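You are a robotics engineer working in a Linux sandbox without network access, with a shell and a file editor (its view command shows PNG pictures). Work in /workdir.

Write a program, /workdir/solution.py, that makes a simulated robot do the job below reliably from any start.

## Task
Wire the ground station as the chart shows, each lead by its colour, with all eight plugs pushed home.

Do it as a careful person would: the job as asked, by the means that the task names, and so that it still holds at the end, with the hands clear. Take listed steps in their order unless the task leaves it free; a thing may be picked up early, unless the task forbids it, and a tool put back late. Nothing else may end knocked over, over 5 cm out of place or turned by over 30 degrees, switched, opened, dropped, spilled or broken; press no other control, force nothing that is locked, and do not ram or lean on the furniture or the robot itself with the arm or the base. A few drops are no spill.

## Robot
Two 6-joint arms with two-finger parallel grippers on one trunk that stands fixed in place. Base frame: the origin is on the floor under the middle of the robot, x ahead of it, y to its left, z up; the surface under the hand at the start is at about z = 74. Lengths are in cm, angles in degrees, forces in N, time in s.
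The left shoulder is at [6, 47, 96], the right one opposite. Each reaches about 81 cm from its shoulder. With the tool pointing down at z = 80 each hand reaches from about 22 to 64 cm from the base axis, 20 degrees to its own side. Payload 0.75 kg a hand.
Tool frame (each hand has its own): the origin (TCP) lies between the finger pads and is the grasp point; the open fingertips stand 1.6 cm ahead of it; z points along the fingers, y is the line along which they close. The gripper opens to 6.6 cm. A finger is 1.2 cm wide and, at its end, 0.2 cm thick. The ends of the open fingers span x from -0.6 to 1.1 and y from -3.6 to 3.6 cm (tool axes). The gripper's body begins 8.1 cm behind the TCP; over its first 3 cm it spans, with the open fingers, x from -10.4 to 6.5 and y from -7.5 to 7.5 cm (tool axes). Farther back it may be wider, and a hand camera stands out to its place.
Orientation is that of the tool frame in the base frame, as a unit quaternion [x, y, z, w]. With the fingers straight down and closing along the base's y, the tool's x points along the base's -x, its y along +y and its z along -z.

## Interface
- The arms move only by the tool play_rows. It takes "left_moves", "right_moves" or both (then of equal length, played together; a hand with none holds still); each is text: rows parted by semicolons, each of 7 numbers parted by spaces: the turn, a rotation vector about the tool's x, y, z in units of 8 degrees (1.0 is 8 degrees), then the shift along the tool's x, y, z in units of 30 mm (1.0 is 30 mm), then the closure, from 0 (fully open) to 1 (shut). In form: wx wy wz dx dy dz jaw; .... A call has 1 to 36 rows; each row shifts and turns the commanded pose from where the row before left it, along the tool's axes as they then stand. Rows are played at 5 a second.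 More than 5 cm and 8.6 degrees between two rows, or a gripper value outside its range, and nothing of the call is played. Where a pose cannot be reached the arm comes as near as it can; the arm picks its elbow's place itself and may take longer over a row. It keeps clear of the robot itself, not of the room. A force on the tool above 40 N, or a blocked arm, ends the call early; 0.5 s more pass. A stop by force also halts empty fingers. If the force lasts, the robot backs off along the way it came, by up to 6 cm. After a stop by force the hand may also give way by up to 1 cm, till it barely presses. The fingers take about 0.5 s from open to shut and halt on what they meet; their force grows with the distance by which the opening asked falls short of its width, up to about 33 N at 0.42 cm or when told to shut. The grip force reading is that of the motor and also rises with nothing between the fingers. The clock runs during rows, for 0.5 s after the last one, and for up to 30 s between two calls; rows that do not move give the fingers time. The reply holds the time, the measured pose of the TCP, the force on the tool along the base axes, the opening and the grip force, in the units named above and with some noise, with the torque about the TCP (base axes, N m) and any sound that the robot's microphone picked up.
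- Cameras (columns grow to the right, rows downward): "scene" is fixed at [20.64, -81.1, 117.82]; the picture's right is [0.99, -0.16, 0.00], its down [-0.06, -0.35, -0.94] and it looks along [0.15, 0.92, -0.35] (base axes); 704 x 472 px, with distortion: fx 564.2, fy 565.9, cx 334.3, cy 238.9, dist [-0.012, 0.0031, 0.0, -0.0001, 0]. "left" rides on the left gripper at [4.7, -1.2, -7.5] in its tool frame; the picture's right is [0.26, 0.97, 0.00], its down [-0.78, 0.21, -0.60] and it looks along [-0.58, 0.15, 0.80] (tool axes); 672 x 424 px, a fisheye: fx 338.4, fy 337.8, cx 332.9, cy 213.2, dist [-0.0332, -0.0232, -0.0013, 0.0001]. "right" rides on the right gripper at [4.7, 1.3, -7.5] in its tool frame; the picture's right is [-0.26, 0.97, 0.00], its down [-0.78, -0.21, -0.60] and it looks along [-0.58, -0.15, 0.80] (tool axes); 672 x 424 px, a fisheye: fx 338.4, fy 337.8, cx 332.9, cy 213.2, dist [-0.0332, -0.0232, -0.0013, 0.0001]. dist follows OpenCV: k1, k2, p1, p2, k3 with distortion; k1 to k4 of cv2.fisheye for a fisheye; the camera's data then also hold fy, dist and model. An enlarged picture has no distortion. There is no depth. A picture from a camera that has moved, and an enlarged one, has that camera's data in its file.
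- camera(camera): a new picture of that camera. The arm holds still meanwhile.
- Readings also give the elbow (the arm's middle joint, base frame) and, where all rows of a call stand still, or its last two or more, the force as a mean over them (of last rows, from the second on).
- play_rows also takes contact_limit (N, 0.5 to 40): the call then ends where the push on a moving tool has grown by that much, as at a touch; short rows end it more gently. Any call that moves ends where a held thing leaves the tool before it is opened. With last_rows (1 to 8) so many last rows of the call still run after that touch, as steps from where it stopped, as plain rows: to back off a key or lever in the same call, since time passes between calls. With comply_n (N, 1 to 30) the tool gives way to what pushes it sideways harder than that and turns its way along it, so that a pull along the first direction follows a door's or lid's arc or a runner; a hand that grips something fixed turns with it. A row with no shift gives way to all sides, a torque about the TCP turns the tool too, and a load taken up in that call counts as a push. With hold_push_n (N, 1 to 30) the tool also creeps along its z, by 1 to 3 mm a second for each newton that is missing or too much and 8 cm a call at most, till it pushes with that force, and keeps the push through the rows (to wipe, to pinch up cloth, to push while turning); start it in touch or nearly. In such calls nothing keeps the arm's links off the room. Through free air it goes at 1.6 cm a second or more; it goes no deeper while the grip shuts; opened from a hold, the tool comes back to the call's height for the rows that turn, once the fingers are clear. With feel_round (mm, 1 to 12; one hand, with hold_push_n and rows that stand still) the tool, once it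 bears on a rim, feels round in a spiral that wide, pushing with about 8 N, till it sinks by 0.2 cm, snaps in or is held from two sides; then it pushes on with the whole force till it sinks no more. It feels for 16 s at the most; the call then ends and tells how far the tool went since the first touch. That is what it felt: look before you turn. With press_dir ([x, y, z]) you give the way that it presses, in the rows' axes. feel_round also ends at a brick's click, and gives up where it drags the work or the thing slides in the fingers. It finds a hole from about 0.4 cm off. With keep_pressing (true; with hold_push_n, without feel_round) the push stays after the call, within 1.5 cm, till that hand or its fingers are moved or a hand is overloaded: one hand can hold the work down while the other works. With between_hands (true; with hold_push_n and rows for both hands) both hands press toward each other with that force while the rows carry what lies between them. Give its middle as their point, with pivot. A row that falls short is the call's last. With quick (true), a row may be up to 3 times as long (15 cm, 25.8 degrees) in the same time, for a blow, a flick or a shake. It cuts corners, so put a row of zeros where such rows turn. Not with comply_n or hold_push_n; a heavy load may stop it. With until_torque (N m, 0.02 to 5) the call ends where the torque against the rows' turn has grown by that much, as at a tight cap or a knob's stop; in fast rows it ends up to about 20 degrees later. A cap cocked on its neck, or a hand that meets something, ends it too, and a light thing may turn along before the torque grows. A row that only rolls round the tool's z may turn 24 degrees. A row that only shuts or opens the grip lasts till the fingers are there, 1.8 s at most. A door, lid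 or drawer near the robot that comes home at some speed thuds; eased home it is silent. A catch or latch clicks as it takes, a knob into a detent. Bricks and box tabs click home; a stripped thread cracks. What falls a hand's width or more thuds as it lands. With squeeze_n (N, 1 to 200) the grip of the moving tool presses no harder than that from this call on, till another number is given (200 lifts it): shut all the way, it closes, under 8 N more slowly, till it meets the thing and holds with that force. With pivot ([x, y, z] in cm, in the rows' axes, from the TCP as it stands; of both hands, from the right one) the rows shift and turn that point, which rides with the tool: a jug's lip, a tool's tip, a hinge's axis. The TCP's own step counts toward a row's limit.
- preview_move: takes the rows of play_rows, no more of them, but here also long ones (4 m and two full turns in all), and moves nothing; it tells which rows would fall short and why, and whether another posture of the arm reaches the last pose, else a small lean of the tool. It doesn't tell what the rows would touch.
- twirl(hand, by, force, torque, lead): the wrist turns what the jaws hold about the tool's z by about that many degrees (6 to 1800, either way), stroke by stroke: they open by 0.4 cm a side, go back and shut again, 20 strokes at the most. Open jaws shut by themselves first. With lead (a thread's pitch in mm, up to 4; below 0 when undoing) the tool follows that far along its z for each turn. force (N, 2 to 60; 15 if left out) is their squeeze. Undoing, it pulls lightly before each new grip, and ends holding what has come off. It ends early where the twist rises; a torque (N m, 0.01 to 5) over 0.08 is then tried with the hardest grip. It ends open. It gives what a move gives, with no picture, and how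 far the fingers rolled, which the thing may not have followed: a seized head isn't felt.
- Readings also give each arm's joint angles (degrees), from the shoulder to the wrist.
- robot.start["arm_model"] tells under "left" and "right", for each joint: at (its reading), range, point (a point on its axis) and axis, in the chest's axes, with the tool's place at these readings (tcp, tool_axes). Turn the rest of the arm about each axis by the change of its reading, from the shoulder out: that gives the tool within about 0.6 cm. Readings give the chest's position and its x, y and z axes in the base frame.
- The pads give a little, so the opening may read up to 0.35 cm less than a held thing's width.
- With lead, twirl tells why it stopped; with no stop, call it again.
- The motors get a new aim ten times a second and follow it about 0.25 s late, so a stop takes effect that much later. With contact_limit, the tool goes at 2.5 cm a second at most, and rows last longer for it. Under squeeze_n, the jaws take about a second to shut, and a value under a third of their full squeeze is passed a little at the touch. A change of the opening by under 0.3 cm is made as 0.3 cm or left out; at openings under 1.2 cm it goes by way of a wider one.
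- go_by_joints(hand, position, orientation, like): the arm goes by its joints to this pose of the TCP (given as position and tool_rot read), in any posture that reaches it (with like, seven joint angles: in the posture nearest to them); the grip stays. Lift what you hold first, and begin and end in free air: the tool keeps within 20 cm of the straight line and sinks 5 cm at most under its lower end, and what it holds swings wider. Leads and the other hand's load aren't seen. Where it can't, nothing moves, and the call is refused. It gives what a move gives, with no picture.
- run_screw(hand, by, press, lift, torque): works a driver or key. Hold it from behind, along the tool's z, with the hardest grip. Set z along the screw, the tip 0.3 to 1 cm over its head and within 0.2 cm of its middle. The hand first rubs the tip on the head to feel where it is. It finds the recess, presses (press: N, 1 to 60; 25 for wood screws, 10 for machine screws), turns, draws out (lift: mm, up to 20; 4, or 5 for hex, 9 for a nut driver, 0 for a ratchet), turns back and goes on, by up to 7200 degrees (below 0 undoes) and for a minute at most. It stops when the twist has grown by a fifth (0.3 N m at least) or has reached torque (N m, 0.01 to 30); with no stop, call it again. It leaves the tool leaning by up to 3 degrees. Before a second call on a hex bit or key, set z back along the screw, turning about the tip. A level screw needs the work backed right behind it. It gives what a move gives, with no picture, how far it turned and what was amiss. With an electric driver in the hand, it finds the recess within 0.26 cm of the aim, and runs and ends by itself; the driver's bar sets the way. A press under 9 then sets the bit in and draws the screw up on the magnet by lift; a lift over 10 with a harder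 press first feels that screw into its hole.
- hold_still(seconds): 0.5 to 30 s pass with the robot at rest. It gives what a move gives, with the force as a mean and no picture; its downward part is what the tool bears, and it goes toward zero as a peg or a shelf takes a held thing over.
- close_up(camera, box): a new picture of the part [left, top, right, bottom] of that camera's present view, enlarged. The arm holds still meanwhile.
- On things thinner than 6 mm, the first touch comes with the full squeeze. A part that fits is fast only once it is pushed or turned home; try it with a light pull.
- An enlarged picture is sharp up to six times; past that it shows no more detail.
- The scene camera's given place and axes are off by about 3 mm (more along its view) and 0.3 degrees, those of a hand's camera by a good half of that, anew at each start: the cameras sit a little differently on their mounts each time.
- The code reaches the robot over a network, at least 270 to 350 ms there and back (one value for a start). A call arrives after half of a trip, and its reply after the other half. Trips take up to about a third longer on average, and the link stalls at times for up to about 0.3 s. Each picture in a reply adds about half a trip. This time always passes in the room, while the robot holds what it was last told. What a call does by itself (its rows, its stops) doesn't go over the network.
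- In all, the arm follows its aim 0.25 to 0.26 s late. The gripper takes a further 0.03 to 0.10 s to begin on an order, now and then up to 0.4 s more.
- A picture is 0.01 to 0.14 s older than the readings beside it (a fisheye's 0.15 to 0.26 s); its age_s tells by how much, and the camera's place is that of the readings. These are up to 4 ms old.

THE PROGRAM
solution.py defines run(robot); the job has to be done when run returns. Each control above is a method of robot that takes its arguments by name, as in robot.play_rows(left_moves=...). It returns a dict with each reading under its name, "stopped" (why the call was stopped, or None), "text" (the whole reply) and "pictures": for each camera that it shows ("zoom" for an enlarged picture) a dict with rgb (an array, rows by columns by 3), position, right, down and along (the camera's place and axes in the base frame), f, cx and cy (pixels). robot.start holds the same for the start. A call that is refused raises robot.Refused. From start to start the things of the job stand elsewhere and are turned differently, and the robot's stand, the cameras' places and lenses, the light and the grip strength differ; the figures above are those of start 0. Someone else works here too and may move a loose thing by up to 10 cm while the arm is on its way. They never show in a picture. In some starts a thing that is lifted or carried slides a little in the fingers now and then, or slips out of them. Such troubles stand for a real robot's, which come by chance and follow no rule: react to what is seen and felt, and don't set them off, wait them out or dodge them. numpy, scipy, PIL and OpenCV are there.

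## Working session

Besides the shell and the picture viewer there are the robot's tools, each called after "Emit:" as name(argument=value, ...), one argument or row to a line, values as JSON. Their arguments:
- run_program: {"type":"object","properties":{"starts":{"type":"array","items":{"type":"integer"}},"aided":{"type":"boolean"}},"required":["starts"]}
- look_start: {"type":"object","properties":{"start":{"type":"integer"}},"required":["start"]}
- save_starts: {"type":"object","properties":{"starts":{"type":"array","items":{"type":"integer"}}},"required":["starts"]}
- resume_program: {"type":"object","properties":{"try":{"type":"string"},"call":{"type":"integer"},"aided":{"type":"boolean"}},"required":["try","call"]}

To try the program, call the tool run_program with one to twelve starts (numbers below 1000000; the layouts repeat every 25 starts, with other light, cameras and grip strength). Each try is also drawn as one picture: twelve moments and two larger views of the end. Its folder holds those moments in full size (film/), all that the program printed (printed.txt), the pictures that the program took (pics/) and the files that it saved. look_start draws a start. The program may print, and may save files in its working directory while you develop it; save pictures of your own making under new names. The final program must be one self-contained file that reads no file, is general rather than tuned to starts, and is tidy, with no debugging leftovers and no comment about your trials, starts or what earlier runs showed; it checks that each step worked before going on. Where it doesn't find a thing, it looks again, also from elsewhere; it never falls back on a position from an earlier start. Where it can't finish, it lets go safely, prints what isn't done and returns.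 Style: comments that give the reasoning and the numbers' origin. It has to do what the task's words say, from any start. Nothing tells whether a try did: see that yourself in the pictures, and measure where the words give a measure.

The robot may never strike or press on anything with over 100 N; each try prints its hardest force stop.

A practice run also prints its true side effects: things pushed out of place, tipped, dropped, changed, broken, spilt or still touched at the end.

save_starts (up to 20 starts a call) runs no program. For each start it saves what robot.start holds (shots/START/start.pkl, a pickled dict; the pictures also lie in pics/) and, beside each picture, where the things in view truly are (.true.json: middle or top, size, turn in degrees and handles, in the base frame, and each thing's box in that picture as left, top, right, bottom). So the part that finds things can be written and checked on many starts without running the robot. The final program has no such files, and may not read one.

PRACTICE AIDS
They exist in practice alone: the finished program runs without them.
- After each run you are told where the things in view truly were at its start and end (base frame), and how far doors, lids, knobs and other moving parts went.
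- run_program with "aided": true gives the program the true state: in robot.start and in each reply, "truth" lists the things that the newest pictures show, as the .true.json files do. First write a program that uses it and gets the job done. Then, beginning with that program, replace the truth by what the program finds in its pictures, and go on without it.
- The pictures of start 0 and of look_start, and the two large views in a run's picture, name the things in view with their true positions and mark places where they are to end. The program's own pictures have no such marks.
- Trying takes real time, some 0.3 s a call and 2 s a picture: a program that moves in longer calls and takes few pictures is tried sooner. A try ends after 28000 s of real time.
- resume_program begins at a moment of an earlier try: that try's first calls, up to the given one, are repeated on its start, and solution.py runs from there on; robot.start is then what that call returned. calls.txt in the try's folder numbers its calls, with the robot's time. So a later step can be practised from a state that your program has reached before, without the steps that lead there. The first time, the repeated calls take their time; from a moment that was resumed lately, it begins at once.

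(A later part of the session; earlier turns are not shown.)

```bash
cd /workdir/dev && sed -n 420,693p part1.py
```

```text
                edges[name] = Edge(points[bare], along[bare], points[bare] - corners.mean(0), response, weight)
        return edges
    return outline


def lying(x, y, yaw):
    return frame(turned("z", yaw), [x, y, BODY_WIDE])


class TableMap:
    """A picture laid flat onto the plane through the axes of lying plugs (station frame)."""
    CELL = 0.1

    def __init__(self, view, camera, low, high):
        self.low, self.eye = np.array(low, float), camera[:3, 3]
        xs, ys = (np.arange(a, b, self.CELL) for a, b in zip(low, high))
        points = grid(xs, ys, [BODY_WIDE]).reshape(len(xs), len(ys), 3)
        local = place(inverse(camera), points)
        self.rgb = view.sample(view.pixels(local))
        self.seen = view.shows(local) & ((points[..., 0] < -0.2) | (np.abs(points[..., 1]) > BOARD_Y[1]))
        self.seen &= np.linalg.norm(local, axis=-1) < 2.2 * self.eye[2]

    def cells(self, points):
        """Row and column at which the picture has these points."""
        flat = self.eye[:2] + (points[..., :2] - self.eye[:2]) * (self.eye[2] - BODY_WIDE) / (self.eye[2] - points[..., 2:])
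        return (flat - self.low) / self.CELL

    def stencil(self, parts, pose, corner, size):
        """Weights that sum to 1 over the plug and to -0.5 over each of three zones round it, which must lack its
        colour: beside the body, ahead of it and beside the boot. The last two tell a plug from a line of tape."""
        masks = {}
        for name, cloud in parts.items():
            masks[name] = np.zeros((size, size), np.uint8)
            hull = cv2.convexHull((self.cells(place(pose, cloud)) - corner)[:, ::-1].astype(np.float32))
            cv2.fillConvexPoly(masks[name], np.round(hull * 16).astype(np.int32), 1, shift=4)
        plug = masks["body"] | masks["boot"] | masks["cord"]
        inside = cv2.erode(plug, None) * (2.0 - masks["body"])
        bare = cv2.dilate(plug | masks["pin"], None) == 0
        zones = (bare & (masks[name] > 0) for name in ("beside", "ahead", "behind"))
        return (inside / inside.sum() - sum(0.5 * zone / max(zone.sum(), 1) for zone in zones)).astype(np.float32)

    def plugs(self, colour):
        """The plugs of a colour as (score, pose), best first. A plug is a patch wider than any cord."""
        like = likeness(self.rgb, colour).astype(np.float32)
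        width = cv2.distanceTransform(((like > 0.4) & self.seen).astype(np.uint8), cv2.DIST_L2, 5) * self.CELL
        width = cv2.GaussianBlur(width, (0, 0), 2)
        peaks = np.argwhere((width == maximum_filter(width, 21)) & (width > 0.36) & (width < 1.3))
        reach, play = 45, 10
        like = np.pad(np.where(self.seen, like, np.float32(0.3)), reach + play, constant_values=0.3)
        parts = {name: cloud[::5] for name, cloud in plug_parts(colour).items()}
        parts.update(beside=grid([-1.3, 1.3], [-1.3, 1.3], [-0.7, 0.7]), ahead=grid([1.3, 2.6], [-0.7, 0.7], [-0.7, 0.7]),
                     behind=grid([-3.5, -1.3], [-0.8, 0.8], [-0.3, 0.3]))
        finds = []
        for peak in peaks[np.argsort(np.abs(width[tuple(peaks.T)] - 0.7))][:40]:
            patch = like[peak[0]:, peak[1]:][:2 * (reach + play) + 1, :2 * (reach + play) + 1]

            def best_at(yaw):
                pose = lying(*(self.low + peak * self.CELL), yaw)
                scores = cv2.matchTemplate(patch, self.stencil(parts, pose, peak - reach, 2 * reach + 1), cv2.TM_CCORR)
                shift = (np.array(np.unravel_index(scores.argmax(), scores.shape)) - play) * self.CELL
                return float(scores.max()), lying(*(pose[:2, 3] + shift), yaw)

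            score, pose = max(map(best_at, range(-180, 180, 15)), key=lambda find: find[0])
            if score > 0.4:
                finds.append(max(map(best_at, heading(pose) + np.arange(-9, 10, 3)), key=lambda find: find[0]))
        kept = []
        for score, pose in sorted(finds, key=lambda find: -find[0]):
            if all(apart(pose, other) > 1.3 for _, other in kept):
                kept.append((score, pose))
        return kept


# ---------------------------------------------------------------- an arm
class Failed(Exception):
    """A step did not work; the hand may still hold a plug."""


def rows_between(a, b, closure, step):
    """Rows for a straight move, each no longer than step (cm) and turning no more than 3 degrees for each of its cm."""
    turn, shift = turn_between(a, b), a[:3, :3].T @ (b[:3, 3] - a[:3, 3])
    count = int(np.ceil(max(np.linalg.norm(shift) / step, np.linalg.norm(turn) / (3 * step), 1)))
    return [[*turn / count / 8, *rotation(turn * k / count).T @ shift / count / 3, closure] for k in range(count)]


def turning(axes, points, at):
    """As columns, the twist of the point at for a degree's turn about each axis through its point."""
    return np.hstack([np.radians(np.cross(axes, at - points)), axes]).T


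class Arm:
    """One arm, moved in the station's frame. Its readings are put right by what its camera sees of the station."""
    JOINTS = [0, 1, 3, 4, 5, 6]
    LAG = np.array([0.25, 0.7, 0.4])
    STIFFNESS = np.radians([80, 220, 240, 40, 85, 30])
    FOREARM, HAND, REACH = 30.3, 20.0, 59.3
    FAULTS = spread(*[2] * 6, 0.6, 0.6, 0.3, 1, 1, 0.5, *[0.16] * 3, *[0.2] * 3)
    DRIFT = spread(*[0.05] * 6, *[0] * 6, *[0.015] * 3, *[0.04] * 3)

    def __init__(self, robot, side, station):
        self.robot, self.side, self.sign = robot, side, 1 if side == "left" else -1
        self.base = inverse(station)
        self.model = {key: np.array(value) for key, value in robot.start["arm_model"][side].items()}
        self.chest = self.base @ frame(np.array(robot.start["chest axes"]).T, robot.start["chest position"])
        self.shoulder = place(self.chest, self.model["point"][1])
        self.sounds = Counter()
        self.note(robot.start)
        self.mount = inverse(self.read) @ self.base @ pose_of_camera(robot.start["pictures"][side])
        self.lens = View(robot.start["pictures"][side], self.fingers(6.6))
        self.command, self.lag, self.closure = self.read, np.zeros(3), 0.0
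        self.faults, self.doubt, self.middle = np.zeros(18), self.FAULTS, 0.0

    def note(self, reply):
        self.reply = reply
        self.read = self.base @ frame(Rotation.from_quat(reply[f"{self.side}_tool_rot"]).as_matrix(), reply[f"{self.side}_position"])
        self.joints = np.array(reply[f"{self.side}_joint angles"], float)
        self.opening = reply[f"{self.side}_width"]
        self.force = self.base[:3, :3] @ reply[f"{self.side}_ft_force"]
        self.sounds.update(sound for sound in ("snap", "pop") if sound in (reply.get("heard") or ""))

    def forward(self, joints):
        """The tool's pose as it would be read at these joint angles, and its twist for a degree of each joint."""
        chain, axes, points = self.chest, [], []
        for k in self.JOINTS:
            axis, point = self.model["axis"][k], self.model["point"][k]
            axes.append(chain[:3, :3] @ axis)
            points.append(place(chain, point))
            chain = nudged(chain, [0, 0, 0, *unit(axis) * (joints[k] - self.model["at"][k])], point)
        tool = chain @ frame(self.model["tool_axes"].T, self.model["tcp"])
        return tool, turning(np.array(axes), np.array(points), tool[:3, 3])

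    def solve(self, aim, joints):
        """The joint angles next to the given ones that bring the reading nearest to aim."""
        joints, weights = joints.copy(), np.array([1, 1, 1, 0.35, 0.35, 0.35])
        for _ in range(40):
            tool, twists = self.forward(joints)
            miss, twists = weights * twist_between(tool, aim), weights[:, None] * twists
            if np.linalg.norm(miss) < 0.05:
                break
            change = twists.T @ np.linalg.solve(twists @ twists.T + 2e-4 * np.eye(6), miss)
            joints[self.JOINTS] += change * min(1, 20 / np.abs(change).max())
            joints = np.clip(joints, *self.model["range"].T)
        return joints

    def effects(self, joints):
        """As columns, the tool's twist for a unit of each fault."""
        tool, twists = self.forward(joints)
        axes, tcp = tool[:3, :3], tool[:3, 3]
        return np.hstack([twists, np.eye(6, 3), turning(np.eye(3), np.zeros(3), tcp),
                          np.eye(6, 3) @ axes, turning(axes.T, (tool @ self.mount)[:3, 3], tcp)])

    @property
    def error(self):
        return self.effects(self.joints) @ self.faults

    @property
    def pose(self):
        return twisted(self.read, self.error)

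    @property
    def camera(self):
        return self.pose @ self.mount

    @property
    def pose_doubt(self):
        effects = self.effects(self.joints)
        return effects @ self.doubt @ effects.T

    def learn(self, fit):
        """Take in a fit of the station that was made with pose_doubt about the TCP: the station's step is minus the hand's."""
        gain = self.doubt @ self.effects(self.joints).T @ np.linalg.inv(self.pose_doubt)
        self.faults, self.doubt = self.faults - gain @ fit.step, self.doubt - gain @ (self.pose_doubt - fit.doubt) @ gain.T

    def swing(self, pose):
        """The hand's heading, counted within the one turn that its last joint covers."""
        middle = -45 * self.sign
        return (np.degrees(np.arctan2(-pose[0, 1], pose[1, 1])) - middle + 180) % 360 - 180 + middle

    def spare_reach(self, pose):
        return self.REACH - np.linalg.norm(place(pose, [0, 0, -self.HAND]) - self.shoulder)

    def wrist_bend(self, pose):
        """By how many degrees the hand points below the forearm. At none the wrist must whirl over."""
        to_wrist = place(pose, [0, 0, -self.HAND]) - self.shoulder
        distance = np.linalg.norm(to_wrist)
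        slope = np.arccos(min(1, distance / 2 / self.FOREARM)) - np.arcsin(to_wrist[2] / distance)
        below = np.array([*-np.sin(slope) * unit(to_wrist[:2]), -np.cos(slope)])
        return np.degrees(np.arcsin(below @ pose[:3, 2]))

    def play(self, rows):
        for first in range(0, len(rows), 36):
            text = ";".join(" ".join(f"{value:.5f}" for value in row) for row in rows[first:first + 36])
            self.note(self.robot.play_rows(**{f"{self.side}_moves": text}))
            if self.reply["stopped"]:
                self.command, self.lag = self.read, np.zeros(3)
                raise Failed(self.reply["stopped"])

    def still(self, count):
        return [[0, 0, 0, 0, 0, 0, self.closure]] * count

    def rows_to(self, command, step):
        rows, self.command = rows_between(self.command, command, self.closure, step), command
        return rows

    def move(self, *goals, step=2.0, opening=None, free=True):
        """Take the tool through the goals. Each big joint trails its command by its friction, so the command leads it
        by that much in the way it is to go."""
        if opening is not None:
            self.closure = 1 - opening / 6.6
        swing = self.swing(goals[0]) - self.swing(self.read)
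        if abs(swing) > 120:
            # The shortest turn might be the wrong way round.
            goals = (frame(turned("z", swing / 2) @ self.read[:3, :3], (self.read[:3, 3] + goals[0][:3, 3]) / 2), *goals)
        rows, at, joints = [], self.read, self.joints
        for goal in goals:
            before, joints = joints, self.solve(twisted(goal, -self.error), joints)
            aim = twisted(goal, -self.effects(joints) @ self.faults)
            twists = self.forward(joints)[1]
            travel = np.linalg.lstsq(twists, twist_between(at, aim), rcond=None)[0][:3]
            self.lag = np.where(np.abs(travel) > 0.08, self.LAG * np.sign(travel), self.lag)
            rows += self.rows_to(twisted(at, self.forward(before)[1][:, :3] @ self.lag), 2.0)
            rows += self.rows_to(twisted(aim, twists[:, :3] @ self.lag), step)
            at = aim
        self.play(rows + self.still(1))
        if free:
            # The command can't be read back; where a joint has just run freely, it is known to lie one lag ahead.
            twists = self.forward(self.joints)[1]
            reckoned = np.linalg.lstsq(twists, twist_between(self.read, self.command), rcond=None)[0][:3]
            self.lag = np.where(np.abs(travel) > 0.25, self.lag, np.clip(reckoned, -self.LAG, self.LAG))
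            self.command = twisted(self.read, twists[:, :3] @ self.lag)

    def creep(self, twist):
        """A small step on, the way the joints already run: they then follow it one to one."""
        self.play(self.rows_to(twisted(self.command, twist), 0.25) + self.still(1))
        self.command = twisted(self.read, self.forward(self.joints)[1][:, :3] @ self.lag)

    def press(self, goal, force, way=1):
        """Command the pose from which the soft joints, giving way to this force, come to rest at the goal
        as they run forward (way 1) or backward (-1) along x."""
        tool, twists = self.forward(self.joints)
        travel = np.linalg.lstsq(twists, [way, 0, 0, 0, 0, 0], rcond=None)[0][:3]
        self.lag, aims = self.LAG * np.clip(travel / 0.3, -1, 1), self.joints.copy()
        aims[self.JOINTS] += np.degrees(force @ twists[:3]) / 100 / self.STIFFNESS + [*self.lag, 0, 0, 0]
        self.play(self.rows_to(twisted(twisted(goal, -self.error), twist_between(tool, self.forward(aims)[0])), 0.5) + self.still(2))

    def set_opening(self, opening):
        self.closure = 1 - opening / 6.6
        self.play(self.still(5))

    def unwind(self):
        """Where the wrist has whirled over, take the arm back to the posture that it began in."""
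        if abs(self.joints[4]) > 100:
            home = self.robot.start
            note("UNWIND")
            with suppress(self.robot.Refused):
                self.note(self.robot.go_by_joints(hand=self.side, position=list(home[f"{self.side}_position"]),
                                                  orientation=list(home[f"{self.side}_tool_rot"]), like=list(home[f"{self.side}_joint angles"])))
                self.command, self.lag = self.read, np.zeros(3)

    def fingers(self, opening):
        """Both fingers as convex bodies in the camera's frame."""
        return [place(inverse(self.mount), (FINGER + [0, opening / 2, 0]) * [1, side, 1]) for side in (1, -1)]

    def look(self, blockers=(), close_on=None):
        """A view from the hand's camera; with close_on (points in the station's frame), enlarged round them."""
        self.doubt = self.doubt + self.DRIFT
        to_camera = inverse(self.camera)
        blockers = self.fingers(self.opening) + [place(to_camera, body) for body in blockers]
        if close_on is None:
            return View(self.robot.camera(camera=self.side)["pictures"][self.side], blockers)
        px, size = self.lens.pixels(place(to_camera, close_on)), np.array(self.lens.rgb.shape[1::-1])
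        half = np.clip(np.ptp(px, axis=0).max() / 2 + 15, 56, 150)
        middle = np.clip((px.min(0) + px.max(0)) / 2, half, size - half)
        box = [int(value) for value in (*(middle - half), *(middle + half))]
        return View(self.robot.close_up(camera=self.side, box=box)["pictures"]["zoom"], blockers)
```

```bash
cd /workdir/dev && sed -n 1,340p part2.py
```

```text
# ---------------------------------------------------------------- hands, plugs and cords
WIRING = {"black": ("POWER OUT A", "MONITOR DC IN"), "red": ("POWER OUT B", "RECEIVER DC IN"),
          "yellow": ("RECEIVER AV OUT", "RECORDER AV IN"), "white": ("MONITOR AV IN", "RECORDER AV OUT")}
COLOUR_OF = {socket: colour for colour, sockets in WIRING.items() for socket in sockets}
MATE = {socket: mate for sockets in WIRING.values() for socket, mate in (sockets, sockets[::-1])}
CORD_LENGTH = 38.0
SURE = 0.68
HOME_GAP = 0.2
RELAY, BURIAL = 12, 20
Grip = namedtuple("Grip", "tilt along cost")
PLUGGING_GRIPS = [Grip(25, -0.3, 0), Grip(15, -0.6, 0.5), Grip(35, -0.35, 1)]
GRIPS = PLUGGING_GRIPS + [Grip(0, 0.3, 2), Grip(-25, 0.6, 4)]
MAP_LOW, MAP_HIGH = (-30, -44), (4, 44)
PLACES = grid(np.arange(-26, -1, 2), np.arange(-40, 41, 2), [BODY_WIDE])
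STATION_BOXES = [([BOARD_X[0], BOARD_Y[0], -9], [BOARD_X[1], BOARD_Y[1], BOARD_Z]), ([4, BOARD_Y[0], 0], [30, BOARD_Y[1], 11]),
                 *(([0, low, 0], [BOX_DEPTH, high, top]) for _, low, high, top in BOXES)]
Plug = namedtuple("Plug", "colour pose score")
Seat = namedtuple("Seat", "pose arm grip")
Step = namedtuple("Step", "cost plug arm grip socket spot source", defaults=(None, None, None))


def shifted(pose, x=0.0, y=0.0, z=0.0):
    return frame(pose[:3, :3], pose[:3, 3] + [x, y, z])


def backed(pose, distance):
    return pose @ frame(shift=[0, 0, -distance])


def pointing(tilt):
    return turned("y", 180 - tilt)


@cache
def hand_on_plug(grip):
    """The tool's pose in the frame of a lying plug, with the fingertips on the table beside its body."""
    return frame(pointing(grip.tilt), [grip.along, 0, -BODY_WIDE - (FINGER[:2] @ pointing(grip.tilt).T)[:, 2].min()])


def in_socket(socket, gap=0.0, roll=0.0):
    """A plug's pose on a socket's axis, with this gap between its body and the face."""
    return frame(turned("x", roll), socket_centre(socket) - [BODY_LONG + gap, 0, 0])


def plug_cloud(colour, pose):
    return [place(pose, cloud[::3]) for cloud in plug_parts(colour).values()]


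def plug_box(socket):
    return socket_centre(socket) - [4.5, 0.8, 0.8], socket_centre(socket) + 0.8


@cache
def gripper_cloud(opening):
    finger = np.vstack([np.linspace(a, b, 8) for a, b in combinations(FINGER, 2)]) + [0, opening / 2, 0]
    return np.vstack([finger, finger * [1, -1, 1], grid(np.linspace(-10.4, 6.5, 10), np.linspace(-7.5, 7.5, 9), [-8.1])])


@cache
def gripper_sweep(grip):
    """The open gripper on its way down to a plug, in the plug's frame."""
    return np.vstack([place(backed(hand_on_plug(grip), back), gripper_cloud(3.0)) for back in (0, 2, 4)])


def clearance(points, boxes):
    """How far these points stay from the boxes, up to 1 cm."""
    low, high = np.array(boxes).transpose(1, 0, 2)[:, :, None]
    points = points[((points > low.min(0) - 1) & (points < high.max(0) + 1)).all(1)]
    return np.linalg.norm(points - np.clip(points, low, high), axis=-1).min(initial=1.0)


def cord_between(a, b):
    """Where a cord will run, seen from above, in steps of 1 cm: it is stiff enough to leave both plugs straight backward."""
    t = np.linspace(0, 1, 41)[:, None]
    for bulge in range(30, 0, -2):
        p, q, r, s = (place(end, [-BODY_LONG - BOOT - back, 0, 0])[:2] for end, back in ((a, 0), (a, bulge), (b, bulge), (b, 0)))
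        points = (1 - t) ** 3 * p + 3 * (1 - t) ** 2 * t * q + 3 * (1 - t) * t ** 2 * r + t ** 3 * s
        run = np.cumsum(np.linalg.norm(np.diff(points, axis=0, prepend=points[:1]), axis=1))
        if run[-1] < CORD_LENGTH:
            break
    return np.stack([np.interp(np.arange(CORD_LENGTH), run, part) for part in points.T], 1)


def cover(pose, plug, end):
    """From 0 to 1, how surely a plug's half of its cord comes between fingers that take another plug at this pose.
    The farther along the cord, the less well its course is known."""
    run = np.arange(19)
    cord = cord_between(plug, shifted(plug, -30) if end is None else end)[run]
    local = place(inverse(pose), np.column_stack([cord, 0 * run]))[:, :2]
    distance = np.linalg.norm(local - np.clip(local, [-3, 0], [1, 0]), axis=1)
    return (ramp(distance, 3.2 + 0.12 * run, 1.8 + 0.04 * run) * np.interp(run, [10, 18], [1, 0.6])).max()


def hindrance(pose, socket, end):
    """From 0 to 1, how much a plug in this socket, with its cord running to the pose end, bars a plug that lies at pose."""
    room = clearance(place(pose, gripper_sweep(PLUGGING_GRIPS[0])), [plug_box(socket)])
    return max(cover(pose, in_socket(socket), end), ramp(room, 1.0, 0.3))


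def in_sight(view, camera, places):
    """At which of these places a plug would be wholly in view, and near enough to be made out."""
    local = place(inverse(camera), places[:, None] + grid([-2.5, 0, 2], [-1.5, 1.5], [0]))
    return view.shows(local).all(1) & (np.linalg.norm(local[:, 0], axis=1) < min(44, 2 * camera[2, 3]))


def posture_cost(arm, *tools):
    """A stretched arm aims and pushes badly, and a straight wrist whirls."""
    spare, bend = min(map(arm.spare_reach, tools)), min(map(arm.wrist_bend, tools))
    return np.inf if spare < 0 else 12 * ramp(spare, 4, 0) ** 2 + 4 * ramp(bend, 16, 6) + (40 if bend < 5 else 0)


def roll_for(arm, socket, tool_on_plug):
    """The plugs are round where it counts, so a hand reaches farther by rolling one toward its own shoulder.
    Gives what speaks against the best roll, and that roll."""
    return min((abs(roll) / 6 + posture_cost(arm, *(in_socket(socket, gap, roll) @ tool_on_plug for gap in (0, 4))), roll)
               for roll in -arm.sign * np.arange(0, 26, 2.5))


@cache
def socket_cost(arm, grip, socket):
    return roll_for(arm, socket, hand_on_plug(grip))[0]


# ---------------------------------------------------------------- what to do next
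class Bench:
    """What is known of the leads, and which step is the best one from there."""

    def __init__(self, arms):
        self.arms, self.loose, self.seated, self.failures, self.relays = arms, [], {}, Counter(), Counter()
        # Where the table hasn't been seen, it counts as if a cord lay at every hand's width.
        self.clutter = np.full(np.round(np.subtract(MAP_HIGH, MAP_LOW) / TableMap.CELL).astype(int), 0.08, np.float32)

    def mistrust(self, aim, arm, grip):
        return 3 * self.failures[aim, arm, grip] + 2 * sum(self.failures[aim, arm, other] for other in GRIPS)

    def free_sockets(self, colour):
        return [socket for socket in WIRING[colour] if socket not in self.seated]

    def other_end(self, plug):
        ends = [other.pose for other in self.loose if other.colour == plug.colour and other is not plug]
        return next(iter(ends + [self.seated[socket].pose for socket in WIRING[plug.colour] if socket in self.seated]), None)

    def grip_cost(self, arm, pose, grip):
        """What speaks against taking or leaving a lying plug so; infinite where it can't be done."""
        tool = pose @ hand_on_plug(grip)
        cost = grip.cost + posture_cost(arm, tool, backed(tool, 7))
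        if cost < np.inf:
            room = clearance(place(pose, gripper_sweep(grip)), STATION_BOXES + [plug_box(socket) for socket in self.seated])
            cost += 6 * ramp(room, 0.8, 0.1) + (30 if room < 0.1 else 0)
        return cost

    def direct_steps(self, plug):
        """For each socket that it can go straight into, the best way to take a plug there."""
        steps = []
        for arm, grip in product(self.arms, PLUGGING_GRIPS):
            sockets = [socket for socket in self.free_sockets(plug.colour) if socket_cost(arm, grip, socket) < np.inf]
            cost = self.grip_cost(arm, plug.pose, grip) if sockets else np.inf
            steps += [Step(cost + socket_cost(arm, grip, socket) + self.mistrust(socket, arm, grip), plug, arm, grip, socket)
                      for socket in sockets if cost < np.inf]
        return {step.socket: step for step in sorted(steps, key=lambda step: -step.cost)}

    def best_order(self, plugs):
        """Seated cords arch over the table, and a plug under one can't be taken out. Gives the cost of the best
        order in which to seat these plugs, its first plug and socket, and how much that step bars each plug."""
        direct = [self.direct_steps(plug) for plug in plugs]
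        ends = {colour: [k for k, plug in enumerate(plugs) if plug.colour == colour] for colour in WIRING}

        @cache
        def barred_by(k, socket, end):
            return hindrance(plugs[k].pose, socket, None if end is None else in_socket(end) if end in SOCKETS else plugs[end].pose)

        def barred(k, filled, left):
            return max((barred_by(k, socket, MATE[socket] if MATE[socket] in filled else
                                  next((end for end in ends[COLOUR_OF[socket]] if end in left), None)) for socket in filled), default=0)

        @cache
        def step_cost(k, socket, end):
            cost = min(direct[k][socket].cost if socket in direct[k] else np.inf, RELAY)
            if end is not None:
                # Ends that change sides put a loop into the cord, and a far socket drags the other end along.
                cost += 3 * ((plugs[k].pose[1, 3] - plugs[end].pose[1, 3]) * (SOCKETS[socket] - SOCKETS[MATE[socket]]) < 0)
                cost += 0.5 * max(0, apart(in_socket(socket), plugs[end].pose) - 26)
            return cost

        @cache
        def rest(filled, left):
            # A lead with one end in lies less surely than one with both.
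            half_done = 0.3 * sum(MATE[socket] not in filled for socket in filled)
            return min(((half_done + BURIAL * barred(k, filled, left) + rest(filled | {socket}, left - {k})[0]
                         + step_cost(k, socket, next((end for end in ends[plugs[k].colour] if end in left - {k}), None)), k, socket)
                        for k in left for socket in WIRING[plugs[k].colour] if socket not in filled), default=(0, None, None))

        filled, left = frozenset(self.seated), frozenset(range(len(plugs)))
        cost, first, socket = rest(filled, left)
        before = [barred(k, filled, left) for k in range(len(plugs))]
        after = [0 if k == first else barred(k, filled | {socket}, left - {first}) for k in range(len(plugs))]
        return cost, first, direct[first].get(socket), before, after

    def spots(self, plug, arm, grip, within):
        """Places a hand's width apart at which this arm could leave the plug, best first, each with what speaks against it."""
        clutter, end = cv2.blur(self.clutter, (45, 50)), self.other_end(plug)
        others = [other.pose for other in self.loose if other is not plug]
        spots = []
        for x, y, yaw in grid(np.arange(-21, -6, 2), np.arange(-30, 28, 1.5), [0] if grip.tilt >= 0 else [-80, 80]):
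            spot = lying(x, y, yaw)
            cost = 40 * clutter[tuple(((spot[:2, 3] - MAP_LOW) / TableMap.CELL).astype(int))] + posture_cost(arm, spot @ hand_on_plug(grip))
            cost += 12 * ramp(min((apart(spot, other) for other in others), default=9), 6, 2) + 0.05 * apart(spot, plug.pose)
            # The farther from the sockets, the less sure is where the cords will come to lie.
            cost += 0.3 * max(0, -11 - x)
            span = 0 if end is None else apart(spot, end)
            if cost < np.inf and 4 < apart(spot, plug.pose) < within and span < 31:
                spots.append((cost + 0.5 * max(0, span - 24), spot))
        kept = []
        for cost, spot in sorted(spots, key=lambda spot: spot[0]):
            if len(kept) < 30 and all(apart(spot, other) > 3.5 for _, other in kept):
                kept.append((cost, spot))
        return [(cost + self.grip_cost(arm, spot, grip) + 6 * sum(cover(other, spot, end) for other in others), spot) for cost, spot in kept]

    def best_relay(self, plug, arm, grip, cost=0.0, within=np.inf):
        """The step that leaves a plug where the rest of the job goes best; its cost includes that of the rest."""
        others = [other for other in self.loose if other is not plug and other.score > SURE]
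        steps = [Step(cost + spot_cost + self.best_order(others + [plug._replace(pose=spot)])[0], plug, arm, grip, spot=spot)
                 for spot_cost, spot in self.spots(plug, arm, grip, within) if spot_cost < 60]
        return min(steps, key=lambda step: step.cost, default=None)

    def choose(self):
        plugs = [plug for plug in self.loose if plug.score > SURE] or [max(self.loose, key=lambda plug: plug.score)]
        total, first, direct, before, after = self.best_order(plugs)
        movers = [k for k in range(len(plugs)) if after[k] > before[k] + 0.25]
        note("order", round(total, 1), plugs[first].colour, round(plugs[first].pose[1, 3]), direct and (direct.socket, round(direct.cost, 1)), np.round(before, 1), np.round(after, 1))
        if direct and direct.cost < RELAY and not movers:
            return direct
        relays = []
        for k, arm in product([first, *movers], self.arms):
            cost, grip = min((self.grip_cost(arm, plugs[k].pose, grip) + self.mistrust(plugs[k].colour, arm, grip), grip) for grip in GRIPS)
            if cost < np.inf:
                # Each carry may hook cords into each other, so it has to pay, and a second one more so.
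                relays.append(self.best_relay(plugs[k], arm, grip, cost + BURIAL * before[k] + 2 + 4 * self.relays[plugs[k].colour]))
        relay = min(filter(None, relays), key=lambda step: step.cost, default=None)
        note("relay", relay and round(relay.cost, 1))
        return relay if not direct or relay and relay.cost < total + max(0, direct.cost - RELAY) else direct


# ---------------------------------------------------------------- the job
class Job:
    def __init__(self, robot):
        self.robot = robot
        station = self.find_station()
        self.arms = [Arm(robot, side, station) for side in ("right", "left")]
        self.bench = Bench(self.arms)
        self.arm, self.step, self.held, self.in_the_way = None, None, None, None
        self.friction, self.misses, self.snags = np.zeros(3), 0, Counter()
        self.hints, self.duds, self.unchecked = [], [], []
        poses = [frame(pointing(0), at) for at in grid([-24, -19, -14, -10], np.arange(-30, 31, 6), [24])]
        self.lookouts = [(arm, pose, in_sight(arm.lens, pose @ arm.mount, PLACES))
                         for arm in self.arms for pose in poses if arm.spare_reach(pose) > 0 and arm.wrist_bend(pose) > 10]

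    # ------------------------------------------------------------ looking
    def station_pictures(self):
        yield self.robot.start["pictures"]["scene"]
        for camera in ("scene", "right", "left"):
            yield self.robot.camera(camera=camera)["pictures"][camera]

    def find_station(self):
        for picture in self.station_pictures():
            view, camera = View(picture), pose_of_camera(picture)
            prior = inverse(camera) @ search_station(view, camera)
            doubt = spread(2, 2, 0.4, 0.4, 0.4, 0.4) if view.fisheye is None else spread(1, 1, 1, 4, 4, 4)
            fit = fit_station(view, prior, doubt, inverse(prior)[:3, 3])
            station = camera @ fit.pose
            note("station", station[:3, 3], round(heading(station), 1), matched(fit, "ring"), matched(fit, "board", "box"))
            if matched(fit)[0] >= 60 and matched(fit)[1] > 0.5:
                return frame(turned("z", heading(station)), [*station[:2, 3], TABLE_Z])
        raise Failed("the station is not to be seen")

    def park(self, arm):
        arm.move(arm.base @ frame(pointing(0), [30, 36 * arm.sign, TABLE_Z + 26]), step=2.8)

    def use(self, arm):
        if arm is not self.arm:
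            self.park(self.arms[self.arms[0] is arm])
            self.arm = arm

    def orient(self, blockers=()):
        """Take a whole picture and put the arm's readings right by the station in it."""
        arm = self.arm
        seated = [body for socket, seat in self.bench.seated.items() for body in plug_cloud(COLOUR_OF[socket], seat.pose)]
        view = arm.look([*seated, *blockers])
        fit = fit_station(view, inverse(arm.camera), arm.pose_doubt, arm.pose[:3, 3])
        rings, board = matched(fit, "ring"), matched(fit, "board")
        surprise = fit.step @ np.linalg.solve(arm.pose_doubt, fit.step)
        good = rings[0] >= 12 and rings[1] > 0.6 and board[0] >= 12 and surprise < 25
        note("orient", "ok" if good else "BAD", np.round([*rings, *board], 2), fit.step, round(surprise, 1), "sd", np.sqrt(np.diag(fit.doubt)))
        if good:
            arm.learn(fit)
        return view

    def spot_plugs(self):
        """Bring the list of loose plugs up to date with what the hand sees of the table."""
        view, bench = self.orient(), self.bench
        table = TableMap(view, self.arm.camera, MAP_LOW, MAP_HIGH)
        bench.clutter[table.seen] = 1 - likeness(table.rgb, "green")[table.seen]
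        plugs = []
        for colour in filter(bench.free_sockets, WIRING):
            known = [plug for plug in bench.loose if plug.colour == colour]
            found = [Plug(colour, pose, score + 0.2 * any(plug.score > SURE and apart(plug.pose, pose) < 1.5 for plug in known)
                          - 0.15 * sum(apart(dud, pose) < 1.5 for dud in self.duds)) for score, pose in table.plugs(colour)]
            # One that this view doesn't show is still where it was, unless a better one has turned up.
            unseen = [plug._replace(score=min(plug.score, SURE + 0.01)) for plug in known
                      if not in_sight(view, self.arm.camera, plug.pose[None, :3, 3])[0]]
            kept = []
            for plug in sorted(found + unseen, key=lambda plug: -plug.score):
                if plug.score > 0.45 and all(apart(plug.pose, other.pose) > 2 for other in kept):
                    kept.append(plug)
            plugs += kept[:len(bench.free_sockets(colour))]
        bench.loose = sorted(plugs, key=lambda plug: plug.pose[1, 3])
        note("loose", " ".join(f"{p.colour}({p.pose[0, 3]:.0f},{p.pose[1, 3]:.0f},{heading(p.pose):.0f}:{p.score:.2f})" for p in bench.loose))

    def search(self):
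        """Look over the table till no plug is missing, each time from where most is to be gained."""
        chance = 0.1 + np.exp(-0.5 * ((PLACES[:, 0] + 8) / 5) ** 2) * (np.abs(PLACES[:, 1]) < 31)
        for hint in self.hints:
            chance += 15 * np.exp(-0.5 * (np.linalg.norm(PLACES - hint[:3, 3], axis=1) / 3) ** 2)
        lookouts = list(self.lookouts)
        for views in range(16):
            found = sum(plug.score > SURE for plug in self.bench.loose)
            if found + len(self.bench.seated) == len(SOCKETS):
                self.hints = []
                break
            if found and views >= 6:
                break
            gains = [chance[seen].sum() * (1.3 if arm is self.arm else 1) for arm, _, seen in lookouts]
            arm, pose, seen = lookouts.pop(np.argmax(gains))
            chance[seen] *= 0.1
            self.use(arm)
            arm.move(pose, step=2.8, opening=6.6)
            self.spot_plugs()
```

```bash
cd /workdir/dev && sed -n 340,677p part2.py
```

```text
    def fit_plug(self, view, colour, prior, doubt, starts=np.zeros((1, 6)), reaches=(0.3, 0.2, 0.15, 0.1, 0.07, 0.05, 0.04)):
        """The best of the fits from several beginnings, and which share of the plug's outline it matches."""
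        fits = [(fit_outline(view, prior, plug_outline(colour), doubt, reaches, start=start, margin=None), fit_outline.last) for start in starts]
        fit, last = max(fits, key=lambda fit: matched(fit[0])[0] - 2 * fit[0].step @ np.linalg.solve(doubt, fit[0].step))
        SHOW(view, last)
        note("plug", list(fit.shares.values()), fit.step)
        return fit, matched(fit, "body", "boot")[1]

    def cord_across(self, view, colour, pose):
        """The socket whose cord, in this enlarged view, runs over a lying plug or hangs beside it between the fingers."""
        to_camera = inverse(self.arm.camera)
        zone = place(pose, grid(np.arange(-2.3, 1.4, 0.1), np.arange(-2, 2, 0.1), [BODY_WIDE]))
        zone = place(to_camera, zone[zone[:, 0] < -1.2])
        zone = zone[view.shows(zone)]
        on_plug = np.any([covered(zone, body, 0.012) for body in plug_cloud(colour, to_camera @ pose)], 0)
        for socket in sorted(self.bench.seated, key=lambda socket: abs(SOCKETS[socket] - pose[1, 3])) if len(zone) else ():
            rgb = view.sample(view.pixels(zone))
            # The sheen on a black plug is as colourless as a white cord, but darker.
            area = 0.01 * (likeness(rgb, COLOUR_OF[socket]) > 0.5) * (COLOUR_OF[socket] != "white" or rgb[:, 1] > 150)
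            over, beside = area[on_plug].sum() * (COLOUR_OF[socket] != colour), area[~on_plug].sum() * (pose[0, 3] > -14)
            end = in_socket(MATE[socket]) if MATE[socket] in self.bench.seated else None
            if over > 0.3 or beside > 0.7 and hindrance(pose, socket, end) > 0.2:
                note("SNAG", socket, over, beside)
                return socket
        return None

    def check(self, socket):
        """Look at a seated plug from close by, in doubt twice; gives the step that puts it right if it isn't home."""
        colour, seat, shifts = COLOUR_OF[socket], self.bench.seated[socket], []
        self.use(seat.arm)
        for back in (6, 4):
            seat.arm.move(backed(seat.pose @ hand_on_plug(seat.grip), back), step=2.0, opening=4.0)
            self.orient()
            view = seat.arm.look(close_on=np.vstack(plug_cloud(colour, seat.pose)[:2]))
            # One that has come loose stands off the face and droops.
            starts = [[-gap, 0, -0.03 * droop, 0, -droop, 0] for gap, droop in ((0, 0), (0.35, 0), (0.7, 5), (0.7, 12), (1.1, 12), (1.1, 25))]
            fit, share = self.fit_plug(view, colour, inverse(seat.arm.camera) @ seat.pose, spread(0.6, 0.1, 0.2, 5, 8, 3), starts)
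            note("gap", socket, round(-fit.step[0], 2), round(share, 2))
            if share > 0.3:
                shifts.append(fit.step[:3])
                if -np.mean(shifts, 0)[0] < HOME_GAP:
                    return None
        return Step(0, Plug(colour, shifted(seat.pose, *(shifts[-1] if shifts else ())), 1), seat.arm, seat.grip, socket, source=socket)

    # ------------------------------------------------------------ handling
    def holding(self):
        return self.held is not None and 1.1 < self.arm.opening < 1.5

    def aim_at(self, colour, pose, opening):
        """Bring the open fingers over a plug that is within a few mm of this pose. Gives the enlarged view
        from there and the plug's pose as it shows in that."""
        arm = self.arm
        arm.move(backed(pose @ hand_on_plug(self.step.grip) @ frame(shift=[0, -arm.middle, 0]), 3), step=0.7, opening=opening)
        view = arm.look(close_on=np.vstack(plug_cloud(colour, pose)[:3]))
        fit, share = self.fit_plug(view, colour, inverse(arm.camera) @ pose, spread(0.4, 0.4, 0.15, 5, 3, 4), reaches=(0.5, 0.3, 0.2, 0.1, 0.06))
        return view, arm.camera @ fit.pose if share > 0.35 else pose

    def grasp(self, pose, seen):
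        """Close the fingers on a plug whose roll and pitch are best taken from pose, and the rest from seen."""
        arm, grip = self.arm, self.step.grip
        hand = hand_on_plug(grip) @ frame(shift=[0, -arm.middle, 0])
        tool = frame(turned("z", heading(seen) - heading(pose)) @ pose[:3, :3], seen[:3, 3]) @ hand
        arm.move(backed(tool, 1), shifted(tool, z=-0.15), step=0.5, free=False)
        held, self.friction = inverse(arm.pose) @ seen, arm.force
        note("down", np.round(arm.force, 1), np.round((inverse(tool) @ arm.pose)[:3, 3], 2))
        arm.set_opening(0)
        note("width", arm.opening)
        # The pads leave the plug only its place in their plane, and its pitch.
        self.held = frame(pointing(grip.tilt).T @ turned("y", turn_between(inverse(hand), held)[1]), [held[0, 3], arm.middle, held[2, 3]])

    def pick(self, plug):
        arm, bench, grip = self.arm, self.bench, self.step.grip
        arm.move(backed(plug.pose @ hand_on_plug(grip), 7), step=2.5, opening=4.0)
        self.spot_plugs()
        near = [other for other in bench.loose if other.colour == plug.colour and apart(other.pose, plug.pose) < 2]
        # One that is propped on cords looks turned another way from each side.
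        askew = near and abs(heading(inverse(near[0].pose) @ plug.pose)) > 25
        if not near or askew and self.misses < 2:
            self.hints.append(plug.pose)
            raise Failed("the plug is not where it was seen")
        pose = lying(*near[0].pose[:2, 3], heading(plug.pose)) if askew else near[0].pose
        sweep = place(pose, gripper_sweep(grip))
        self.in_the_way = next((socket for socket in bench.seated if clearance(sweep, [plug_box(socket)]) < 0.05), None)
        if self.in_the_way:
            raise Failed("a seated plug leaves the fingers no room")
        view, seen = self.aim_at(plug.colour, pose, 5.0 if askew else 3.0)
        snag = self.cord_across(view, plug.colour, seen)
        self.snags[plug.colour] += bool(snag)
        if snag and self.snags[plug.colour] == 3:
            self.in_the_way = snag
            raise Failed("a cord stays over the plug")
        self.grasp(pose, seen)
        if arm.opening < 1.1:
            self.duds.append(pose)
            raise Failed("the fingers missed the plug")
        self.forget(plug.colour)
        if askew or not self.holding() or snag and self.snags[plug.colour] < 5:
            # A cord that is caught between the fingers springs back once they have drawn the plug aside and opened.
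            relay = bench.best_relay(plug._replace(pose=pose), arm, grip, within=7)
            note("DRAG", relay and relay.spot[:2, 3])
            arm.move(shifted(arm.pose, z=1.5), step=0.6)
            self.lay_down(relay.spot if relay else shifted(pose, x=-4), 1.5)
            raise Failed("the plug had to be drawn clear first")
        arm.move(shifted(arm.pose, z=1.5), shifted(arm.pose, x=min(0, -9 - plug.pose[0, 3]), z=6.5), step=1.2)

    def forget(self, colour):
        """A lead that is handled moves at both ends, so these have to be looked for anew."""
        self.hints += [plug.pose for plug in self.bench.loose if plug.colour == colour]
        self.bench.loose = [plug for plug in self.bench.loose if plug.colour != colour]

    def unplug(self, plug, socket):
        self.arm.move(backed(plug.pose @ hand_on_plug(self.step.grip), 6), step=2.0, opening=4.0)
        self.orient()
        self.grasp(plug.pose, self.aim_at(plug.colour, plug.pose, 3.0)[1])
        del self.bench.seated[socket]
        self.forget(plug.colour)
        if self.arm.opening < 1.1:
            raise Failed("the socket is empty")
        self.pull_out(socket)
        self.arm.move(shifted(self.arm.pose, x=-2, z=2.5), step=1.2)

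    def lay_down(self, spot, height=6.5):
        tool = spot @ inverse(self.held)
        tool = shifted(tool, z=max(0, -place(tool, FINGER[:2])[:, 2].min()))
        self.arm.move(shifted(tool, z=height), step=min(1.5, height / 2))
        self.arm.move(shifted(tool, z=1), shifted(tool, z=0.05), step=0.5, free=False)
        self.hints.append(spot)
        self.let_go()
        self.withdraw()

    def socket_entered(self):
        """The socket in which the held plug's pin is, if any."""
        if self.held is not None and self.arm.opening > 1.1:
            for socket in WIRING[self.step.plug.colour]:
                if self.tip(socket)[0] > 0.25 and np.linalg.norm(self.tip(socket)[1:]) < 1:
                    return socket
        return None

    def let_go(self):
        if socket := self.socket_entered():
            roll = turn_between(in_socket(socket), self.arm.pose @ self.held)[0]
            self.bench.seated[socket] = Seat(in_socket(socket, 0, roll), self.arm, self.step.grip)
            self.unchecked.append(socket)
        self.held = None
        self.arm.set_opening(min(6.6, max(2.4, self.arm.opening + 1)))
        self.arm.move(backed(self.arm.pose, 3.5), step=1.0)

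    def withdraw(self):
        self.arm.move(shifted(backed(self.arm.pose, 3), x=-1, z=3), step=1.5)

    def sight(self, socket):
        """From one enlarged picture, the plug's pose in the hand and the hand's place before the socket."""
        arm, colour = self.arm, COLOUR_OF[socket]
        if not self.holding():
            raise Failed("the plug has left the fingers")
        prior = inverse(arm.mount) @ self.held
        view = arm.look(close_on=np.vstack([*plug_cloud(colour, arm.pose @ self.held)[:3], disc(0, RING) + socket_centre(socket)]))
        # It may have slid or swivelled between the pads.
        fit, share = self.fit_plug(view, colour, prior, spread(0.4, 0.2, 0.4, 1, 6, 1.5), grid([0, -0.4, 0.4], [0], [0, -0.3, 0.3], [0], [0], [0]))
        if share < 0.4:
            fit, share = self.fit_plug(view, colour, prior, spread(0.7, 0.2, 0.5, 1, 15, 1.5), grid([0, -0.7, 0.7], [0], [0, -0.5, 0.5], [0], [0, -15, 15], [0]))
        if share > 0.3:
            self.held = arm.mount @ fit.pose
            arm.middle = self.held[1, 3]
        view.blockers += plug_cloud(colour, inverse(arm.mount) @ self.held)
        edges = socket_outline(socket, True)
        mouth = fit_outline(view, inverse(arm.camera), lambda _: edges, arm.pose_doubt, (0.3, 0.2, 0.12, 0.06, 0.06), arm.pose[:3, 3], margin=0.006)
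        SHOW(view, fit_outline.last)
        surprise = mouth.step @ np.linalg.solve(arm.pose_doubt, mouth.step)
        good = matched(mouth)[0] >= 8 and matched(mouth)[1] > 0.6 and surprise < 40
        note("mouth", "ok" if good else "BAD", list(mouth.shares.values()), mouth.step, round(surprise, 1))
        if good:
            arm.learn(mouth)

    def tip(self, socket):
        """The held plug's tip, from the middle of the socket's mouth."""
        return place(self.arm.pose @ self.held, [BODY_LONG + PINS[COLOUR_OF[socket]].length, 0, 0]) - socket_centre(socket)

    def tool_at(self, socket, tip, roll, trim=(0, 0, 0)):
        """The tool's pose that puts the held plug's tip there."""
        pin = PINS[COLOUR_OF[socket]].length
        return shifted(nudged(in_socket(socket, pin, roll), [0, 0, 0, *trim], np.array([BODY_LONG + pin, 0, 0])), *tip) @ inverse(self.held)

    def enter(self, socket):
        """Creep up to the mouth; tells whether the tip came to it squarely."""
        for _ in range(8):
            tip = self.tip(socket)
            note("creep", tip, np.round(self.arm.force, 1))
            if tip[0] > -0.12:
                return np.linalg.norm(tip[1:]) < 0.13
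            self.arm.creep(np.array([0.2, *np.clip(-0.8 * tip[1:], -0.12, 0.12), 0, 0, 0]))
        return False

    def strain(self, socket, roll, way):
        """Push (way 1) or pull (-1) the held plug along the socket's axis, 2 N harder at each step, keeping it square.
        Yields the force and the tip's place after each step."""
        arm, trim, extra = self.arm, np.zeros(3), np.zeros(3)
        for force in range(2, 31, 2):
            # The force is read with the friction of the running joints on top; at 40 N the robot would stop.
            wanted, before = self.friction * [way, way, 1] - [way * force, 0, 0], self.tip(socket)
            if np.linalg.norm(wanted) > 38:
                return
            aim = before if before[0] > 0.3 else [max(before[0], 0.1), 0, 0]
            arm.press(self.tool_at(socket, aim, roll, trim), extra + [way * force, 0, 0], way)
            tip, turn = self.tip(socket), turn_between(in_socket(socket, 0, roll), arm.pose @ self.held)
            trim = np.clip(trim - 0.5 * turn, -1.5, 1.5)
            if tip[0] > 0.3 and abs(tip[0] - before[0]) < 0.06:
                extra = np.clip(extra + 0.5 * (arm.force - wanted), -10, 10)
            note("push" if way > 0 else "pull", force, tip, np.round(arm.force, 1), np.round(turn, 1), np.round(extra, 1))
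            yield force, tip

    def push(self, socket, roll):
        """Tells whether the plug snapped home, or at least went all the way."""
        arm, snaps, self.friction = self.arm, self.arm.sounds["snap"], self.arm.force
        with suppress(Failed):
            for force, tip in self.strain(socket, roll, 1):
                on_rim = force >= 6 and tip[0] < 0.2
                if arm.sounds["snap"] > snaps or on_rim or np.abs(tip[1:]).max() > 0.4:
                    break
        arm.press(arm.pose, np.zeros(3))
        return arm.sounds["snap"] > snaps or self.tip(socket)[0] > PINS[COLOUR_OF[socket]].length - 0.15

    def pull_out(self, socket):
        pulls = self.strain(socket, turn_between(in_socket(socket), self.arm.pose @ self.held)[0], -1)
        while self.tip(socket)[0] > 0.25:
            if next(pulls, None) is None:
                self.arm.press(self.arm.pose, np.zeros(3), -1)
                raise Failed("the plug sticks in the socket")
        self.arm.move(shifted(self.arm.pose, x=-2.5), step=0.5)

    def roll_at(self, socket):
        """The roll with which the plug, as it now sits in the hand, can be pushed home."""
        cost, roll = roll_for(self.arm, socket, inverse(self.held))
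        leading_edge = place(in_socket(socket, 0, roll) @ inverse(self.held), np.linspace(FINGER[1], FINGER[2], 20))
        if cost == np.inf or clearance(leading_edge, STATION_BOXES) < 0.05:
            raise Failed("the plug sits badly in the fingers")
        return roll

    def insert(self, socket):
        arm, roll = self.arm, self.roll_at(socket)
        arm.move(self.tool_at(socket, [-5, 0, 3], roll), self.tool_at(socket, [-3.5, 0, 0], roll), self.tool_at(socket, [-2, 0, 0], roll), step=1.5)
        self.orient(plug_cloud(COLOUR_OF[socket], arm.pose @ self.held))
        self.sight(socket)
        for _ in range(5):
            roll = self.roll_at(socket)
            arm.move(self.tool_at(socket, [-2.3, 0, 0], roll), self.tool_at(socket, [-0.8, 0, 0], roll), step=0.4)
            self.sight(socket)
            turn = turn_between(in_socket(socket, 0, roll), arm.pose @ self.held)
            if np.abs(turn[1:]).max() > 1.5 or not self.enter(socket):
                note("AGAIN", turn)
                continue
            if self.push(socket, roll):
                return self.let_go()
            note("RETRY")
            self.pull_out(socket)
        raise Failed("the plug does not go in")

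    def recover(self):
        """Leave whatever is in the hand on the table, and get the hand clear."""
        arm, step = self.arm, self.step
        for attempt in range(4):
            try:
                if self.holding() and attempt < 2 and not self.socket_entered():
                    arm.move(shifted(arm.pose, x=min(0, -8 - arm.pose[0, 3])), step=0.8)
                    relay = self.bench.best_relay(step.plug._replace(pose=arm.pose @ self.held), arm, step.grip)
                    self.lay_down(relay.spot if relay else lying(*step.plug.pose[:2, 3], heading(step.plug.pose)))
                elif self.held is not None or arm.pose[2, 3] < 7:
                    self.hints.append(shifted(arm.pose, z=BODY_WIDE - arm.pose[2, 3]))
                    self.let_go()
                    self.withdraw()
                return
            except Failed as reason:
                note("FAILED AGAIN", reason)

    def next_step(self):
        """What to do now; None when all is done, or nothing more can be."""
        bench = self.bench
        if len(bench.seated) == len(SOCKETS) or any([arm.sounds.pop("pop", 0) for arm in self.arms]):
            # Work on one plug may have loosened others.
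            self.unchecked = sorted(bench.seated, key=lambda socket: -abs(SOCKETS[socket] - self.arm.pose[1, 3]))
        while self.unchecked:
            if step := self.check(self.unchecked.pop()):
                return step
        self.search()
        if source := self.in_the_way:
            seat, self.in_the_way = bench.seated.pop(source), None
            step = bench.best_relay(Plug(COLOUR_OF[source], seat.pose, 1), seat.arm, seat.grip)
            bench.seated[source] = seat
            if step:
                return step._replace(source=source)
        return bench.choose() if bench.loose else None

    def carry_out(self, step):
        note("=====", step.plug.colour, step.source or step.plug.pose[:2, 3], step.arm.side, step.grip.tilt, step.socket or step.spot[:2, 3])
        self.use(step.arm)
        if step.source:
            self.unplug(step.plug, step.source)
            self.arm.sounds.pop("pop", 0)
        else:
            self.pick(step.plug)
        if step.socket:
            self.insert(step.socket)
        else:
            self.bench.relays[step.plug.colour] += 1
            self.lay_down(step.spot)

    def run(self):
        for _ in range(50):
            try:
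                self.step = None
                self.step = self.next_step()
                if self.step is None:
                    break
                self.carry_out(self.step)
                self.misses = 0
            except Failed as reason:
                note("FAILED", reason)
                self.misses += 1
                if self.step:
                    self.bench.failures[self.step.socket or self.step.plug.colour, self.step.arm, self.step.grip] += 1
                self.recover()
            self.arm.unwind()
        for arm in self.arms:
            with suppress(Failed):
                self.park(arm)
        note("END", len(self.bench.seated))
        return [socket for socket in SOCKETS if socket not in self.bench.seated or socket in self.unchecked]


def run(robot):
    try:
        undone = Job(robot).run()
    except Failed as reason:
        print(f"Nothing was wired: {reason}.")
        return
    for socket in undone:
        print(f"Not done: the {COLOUR_OF[socket]} plug is not home in {socket}.")
```

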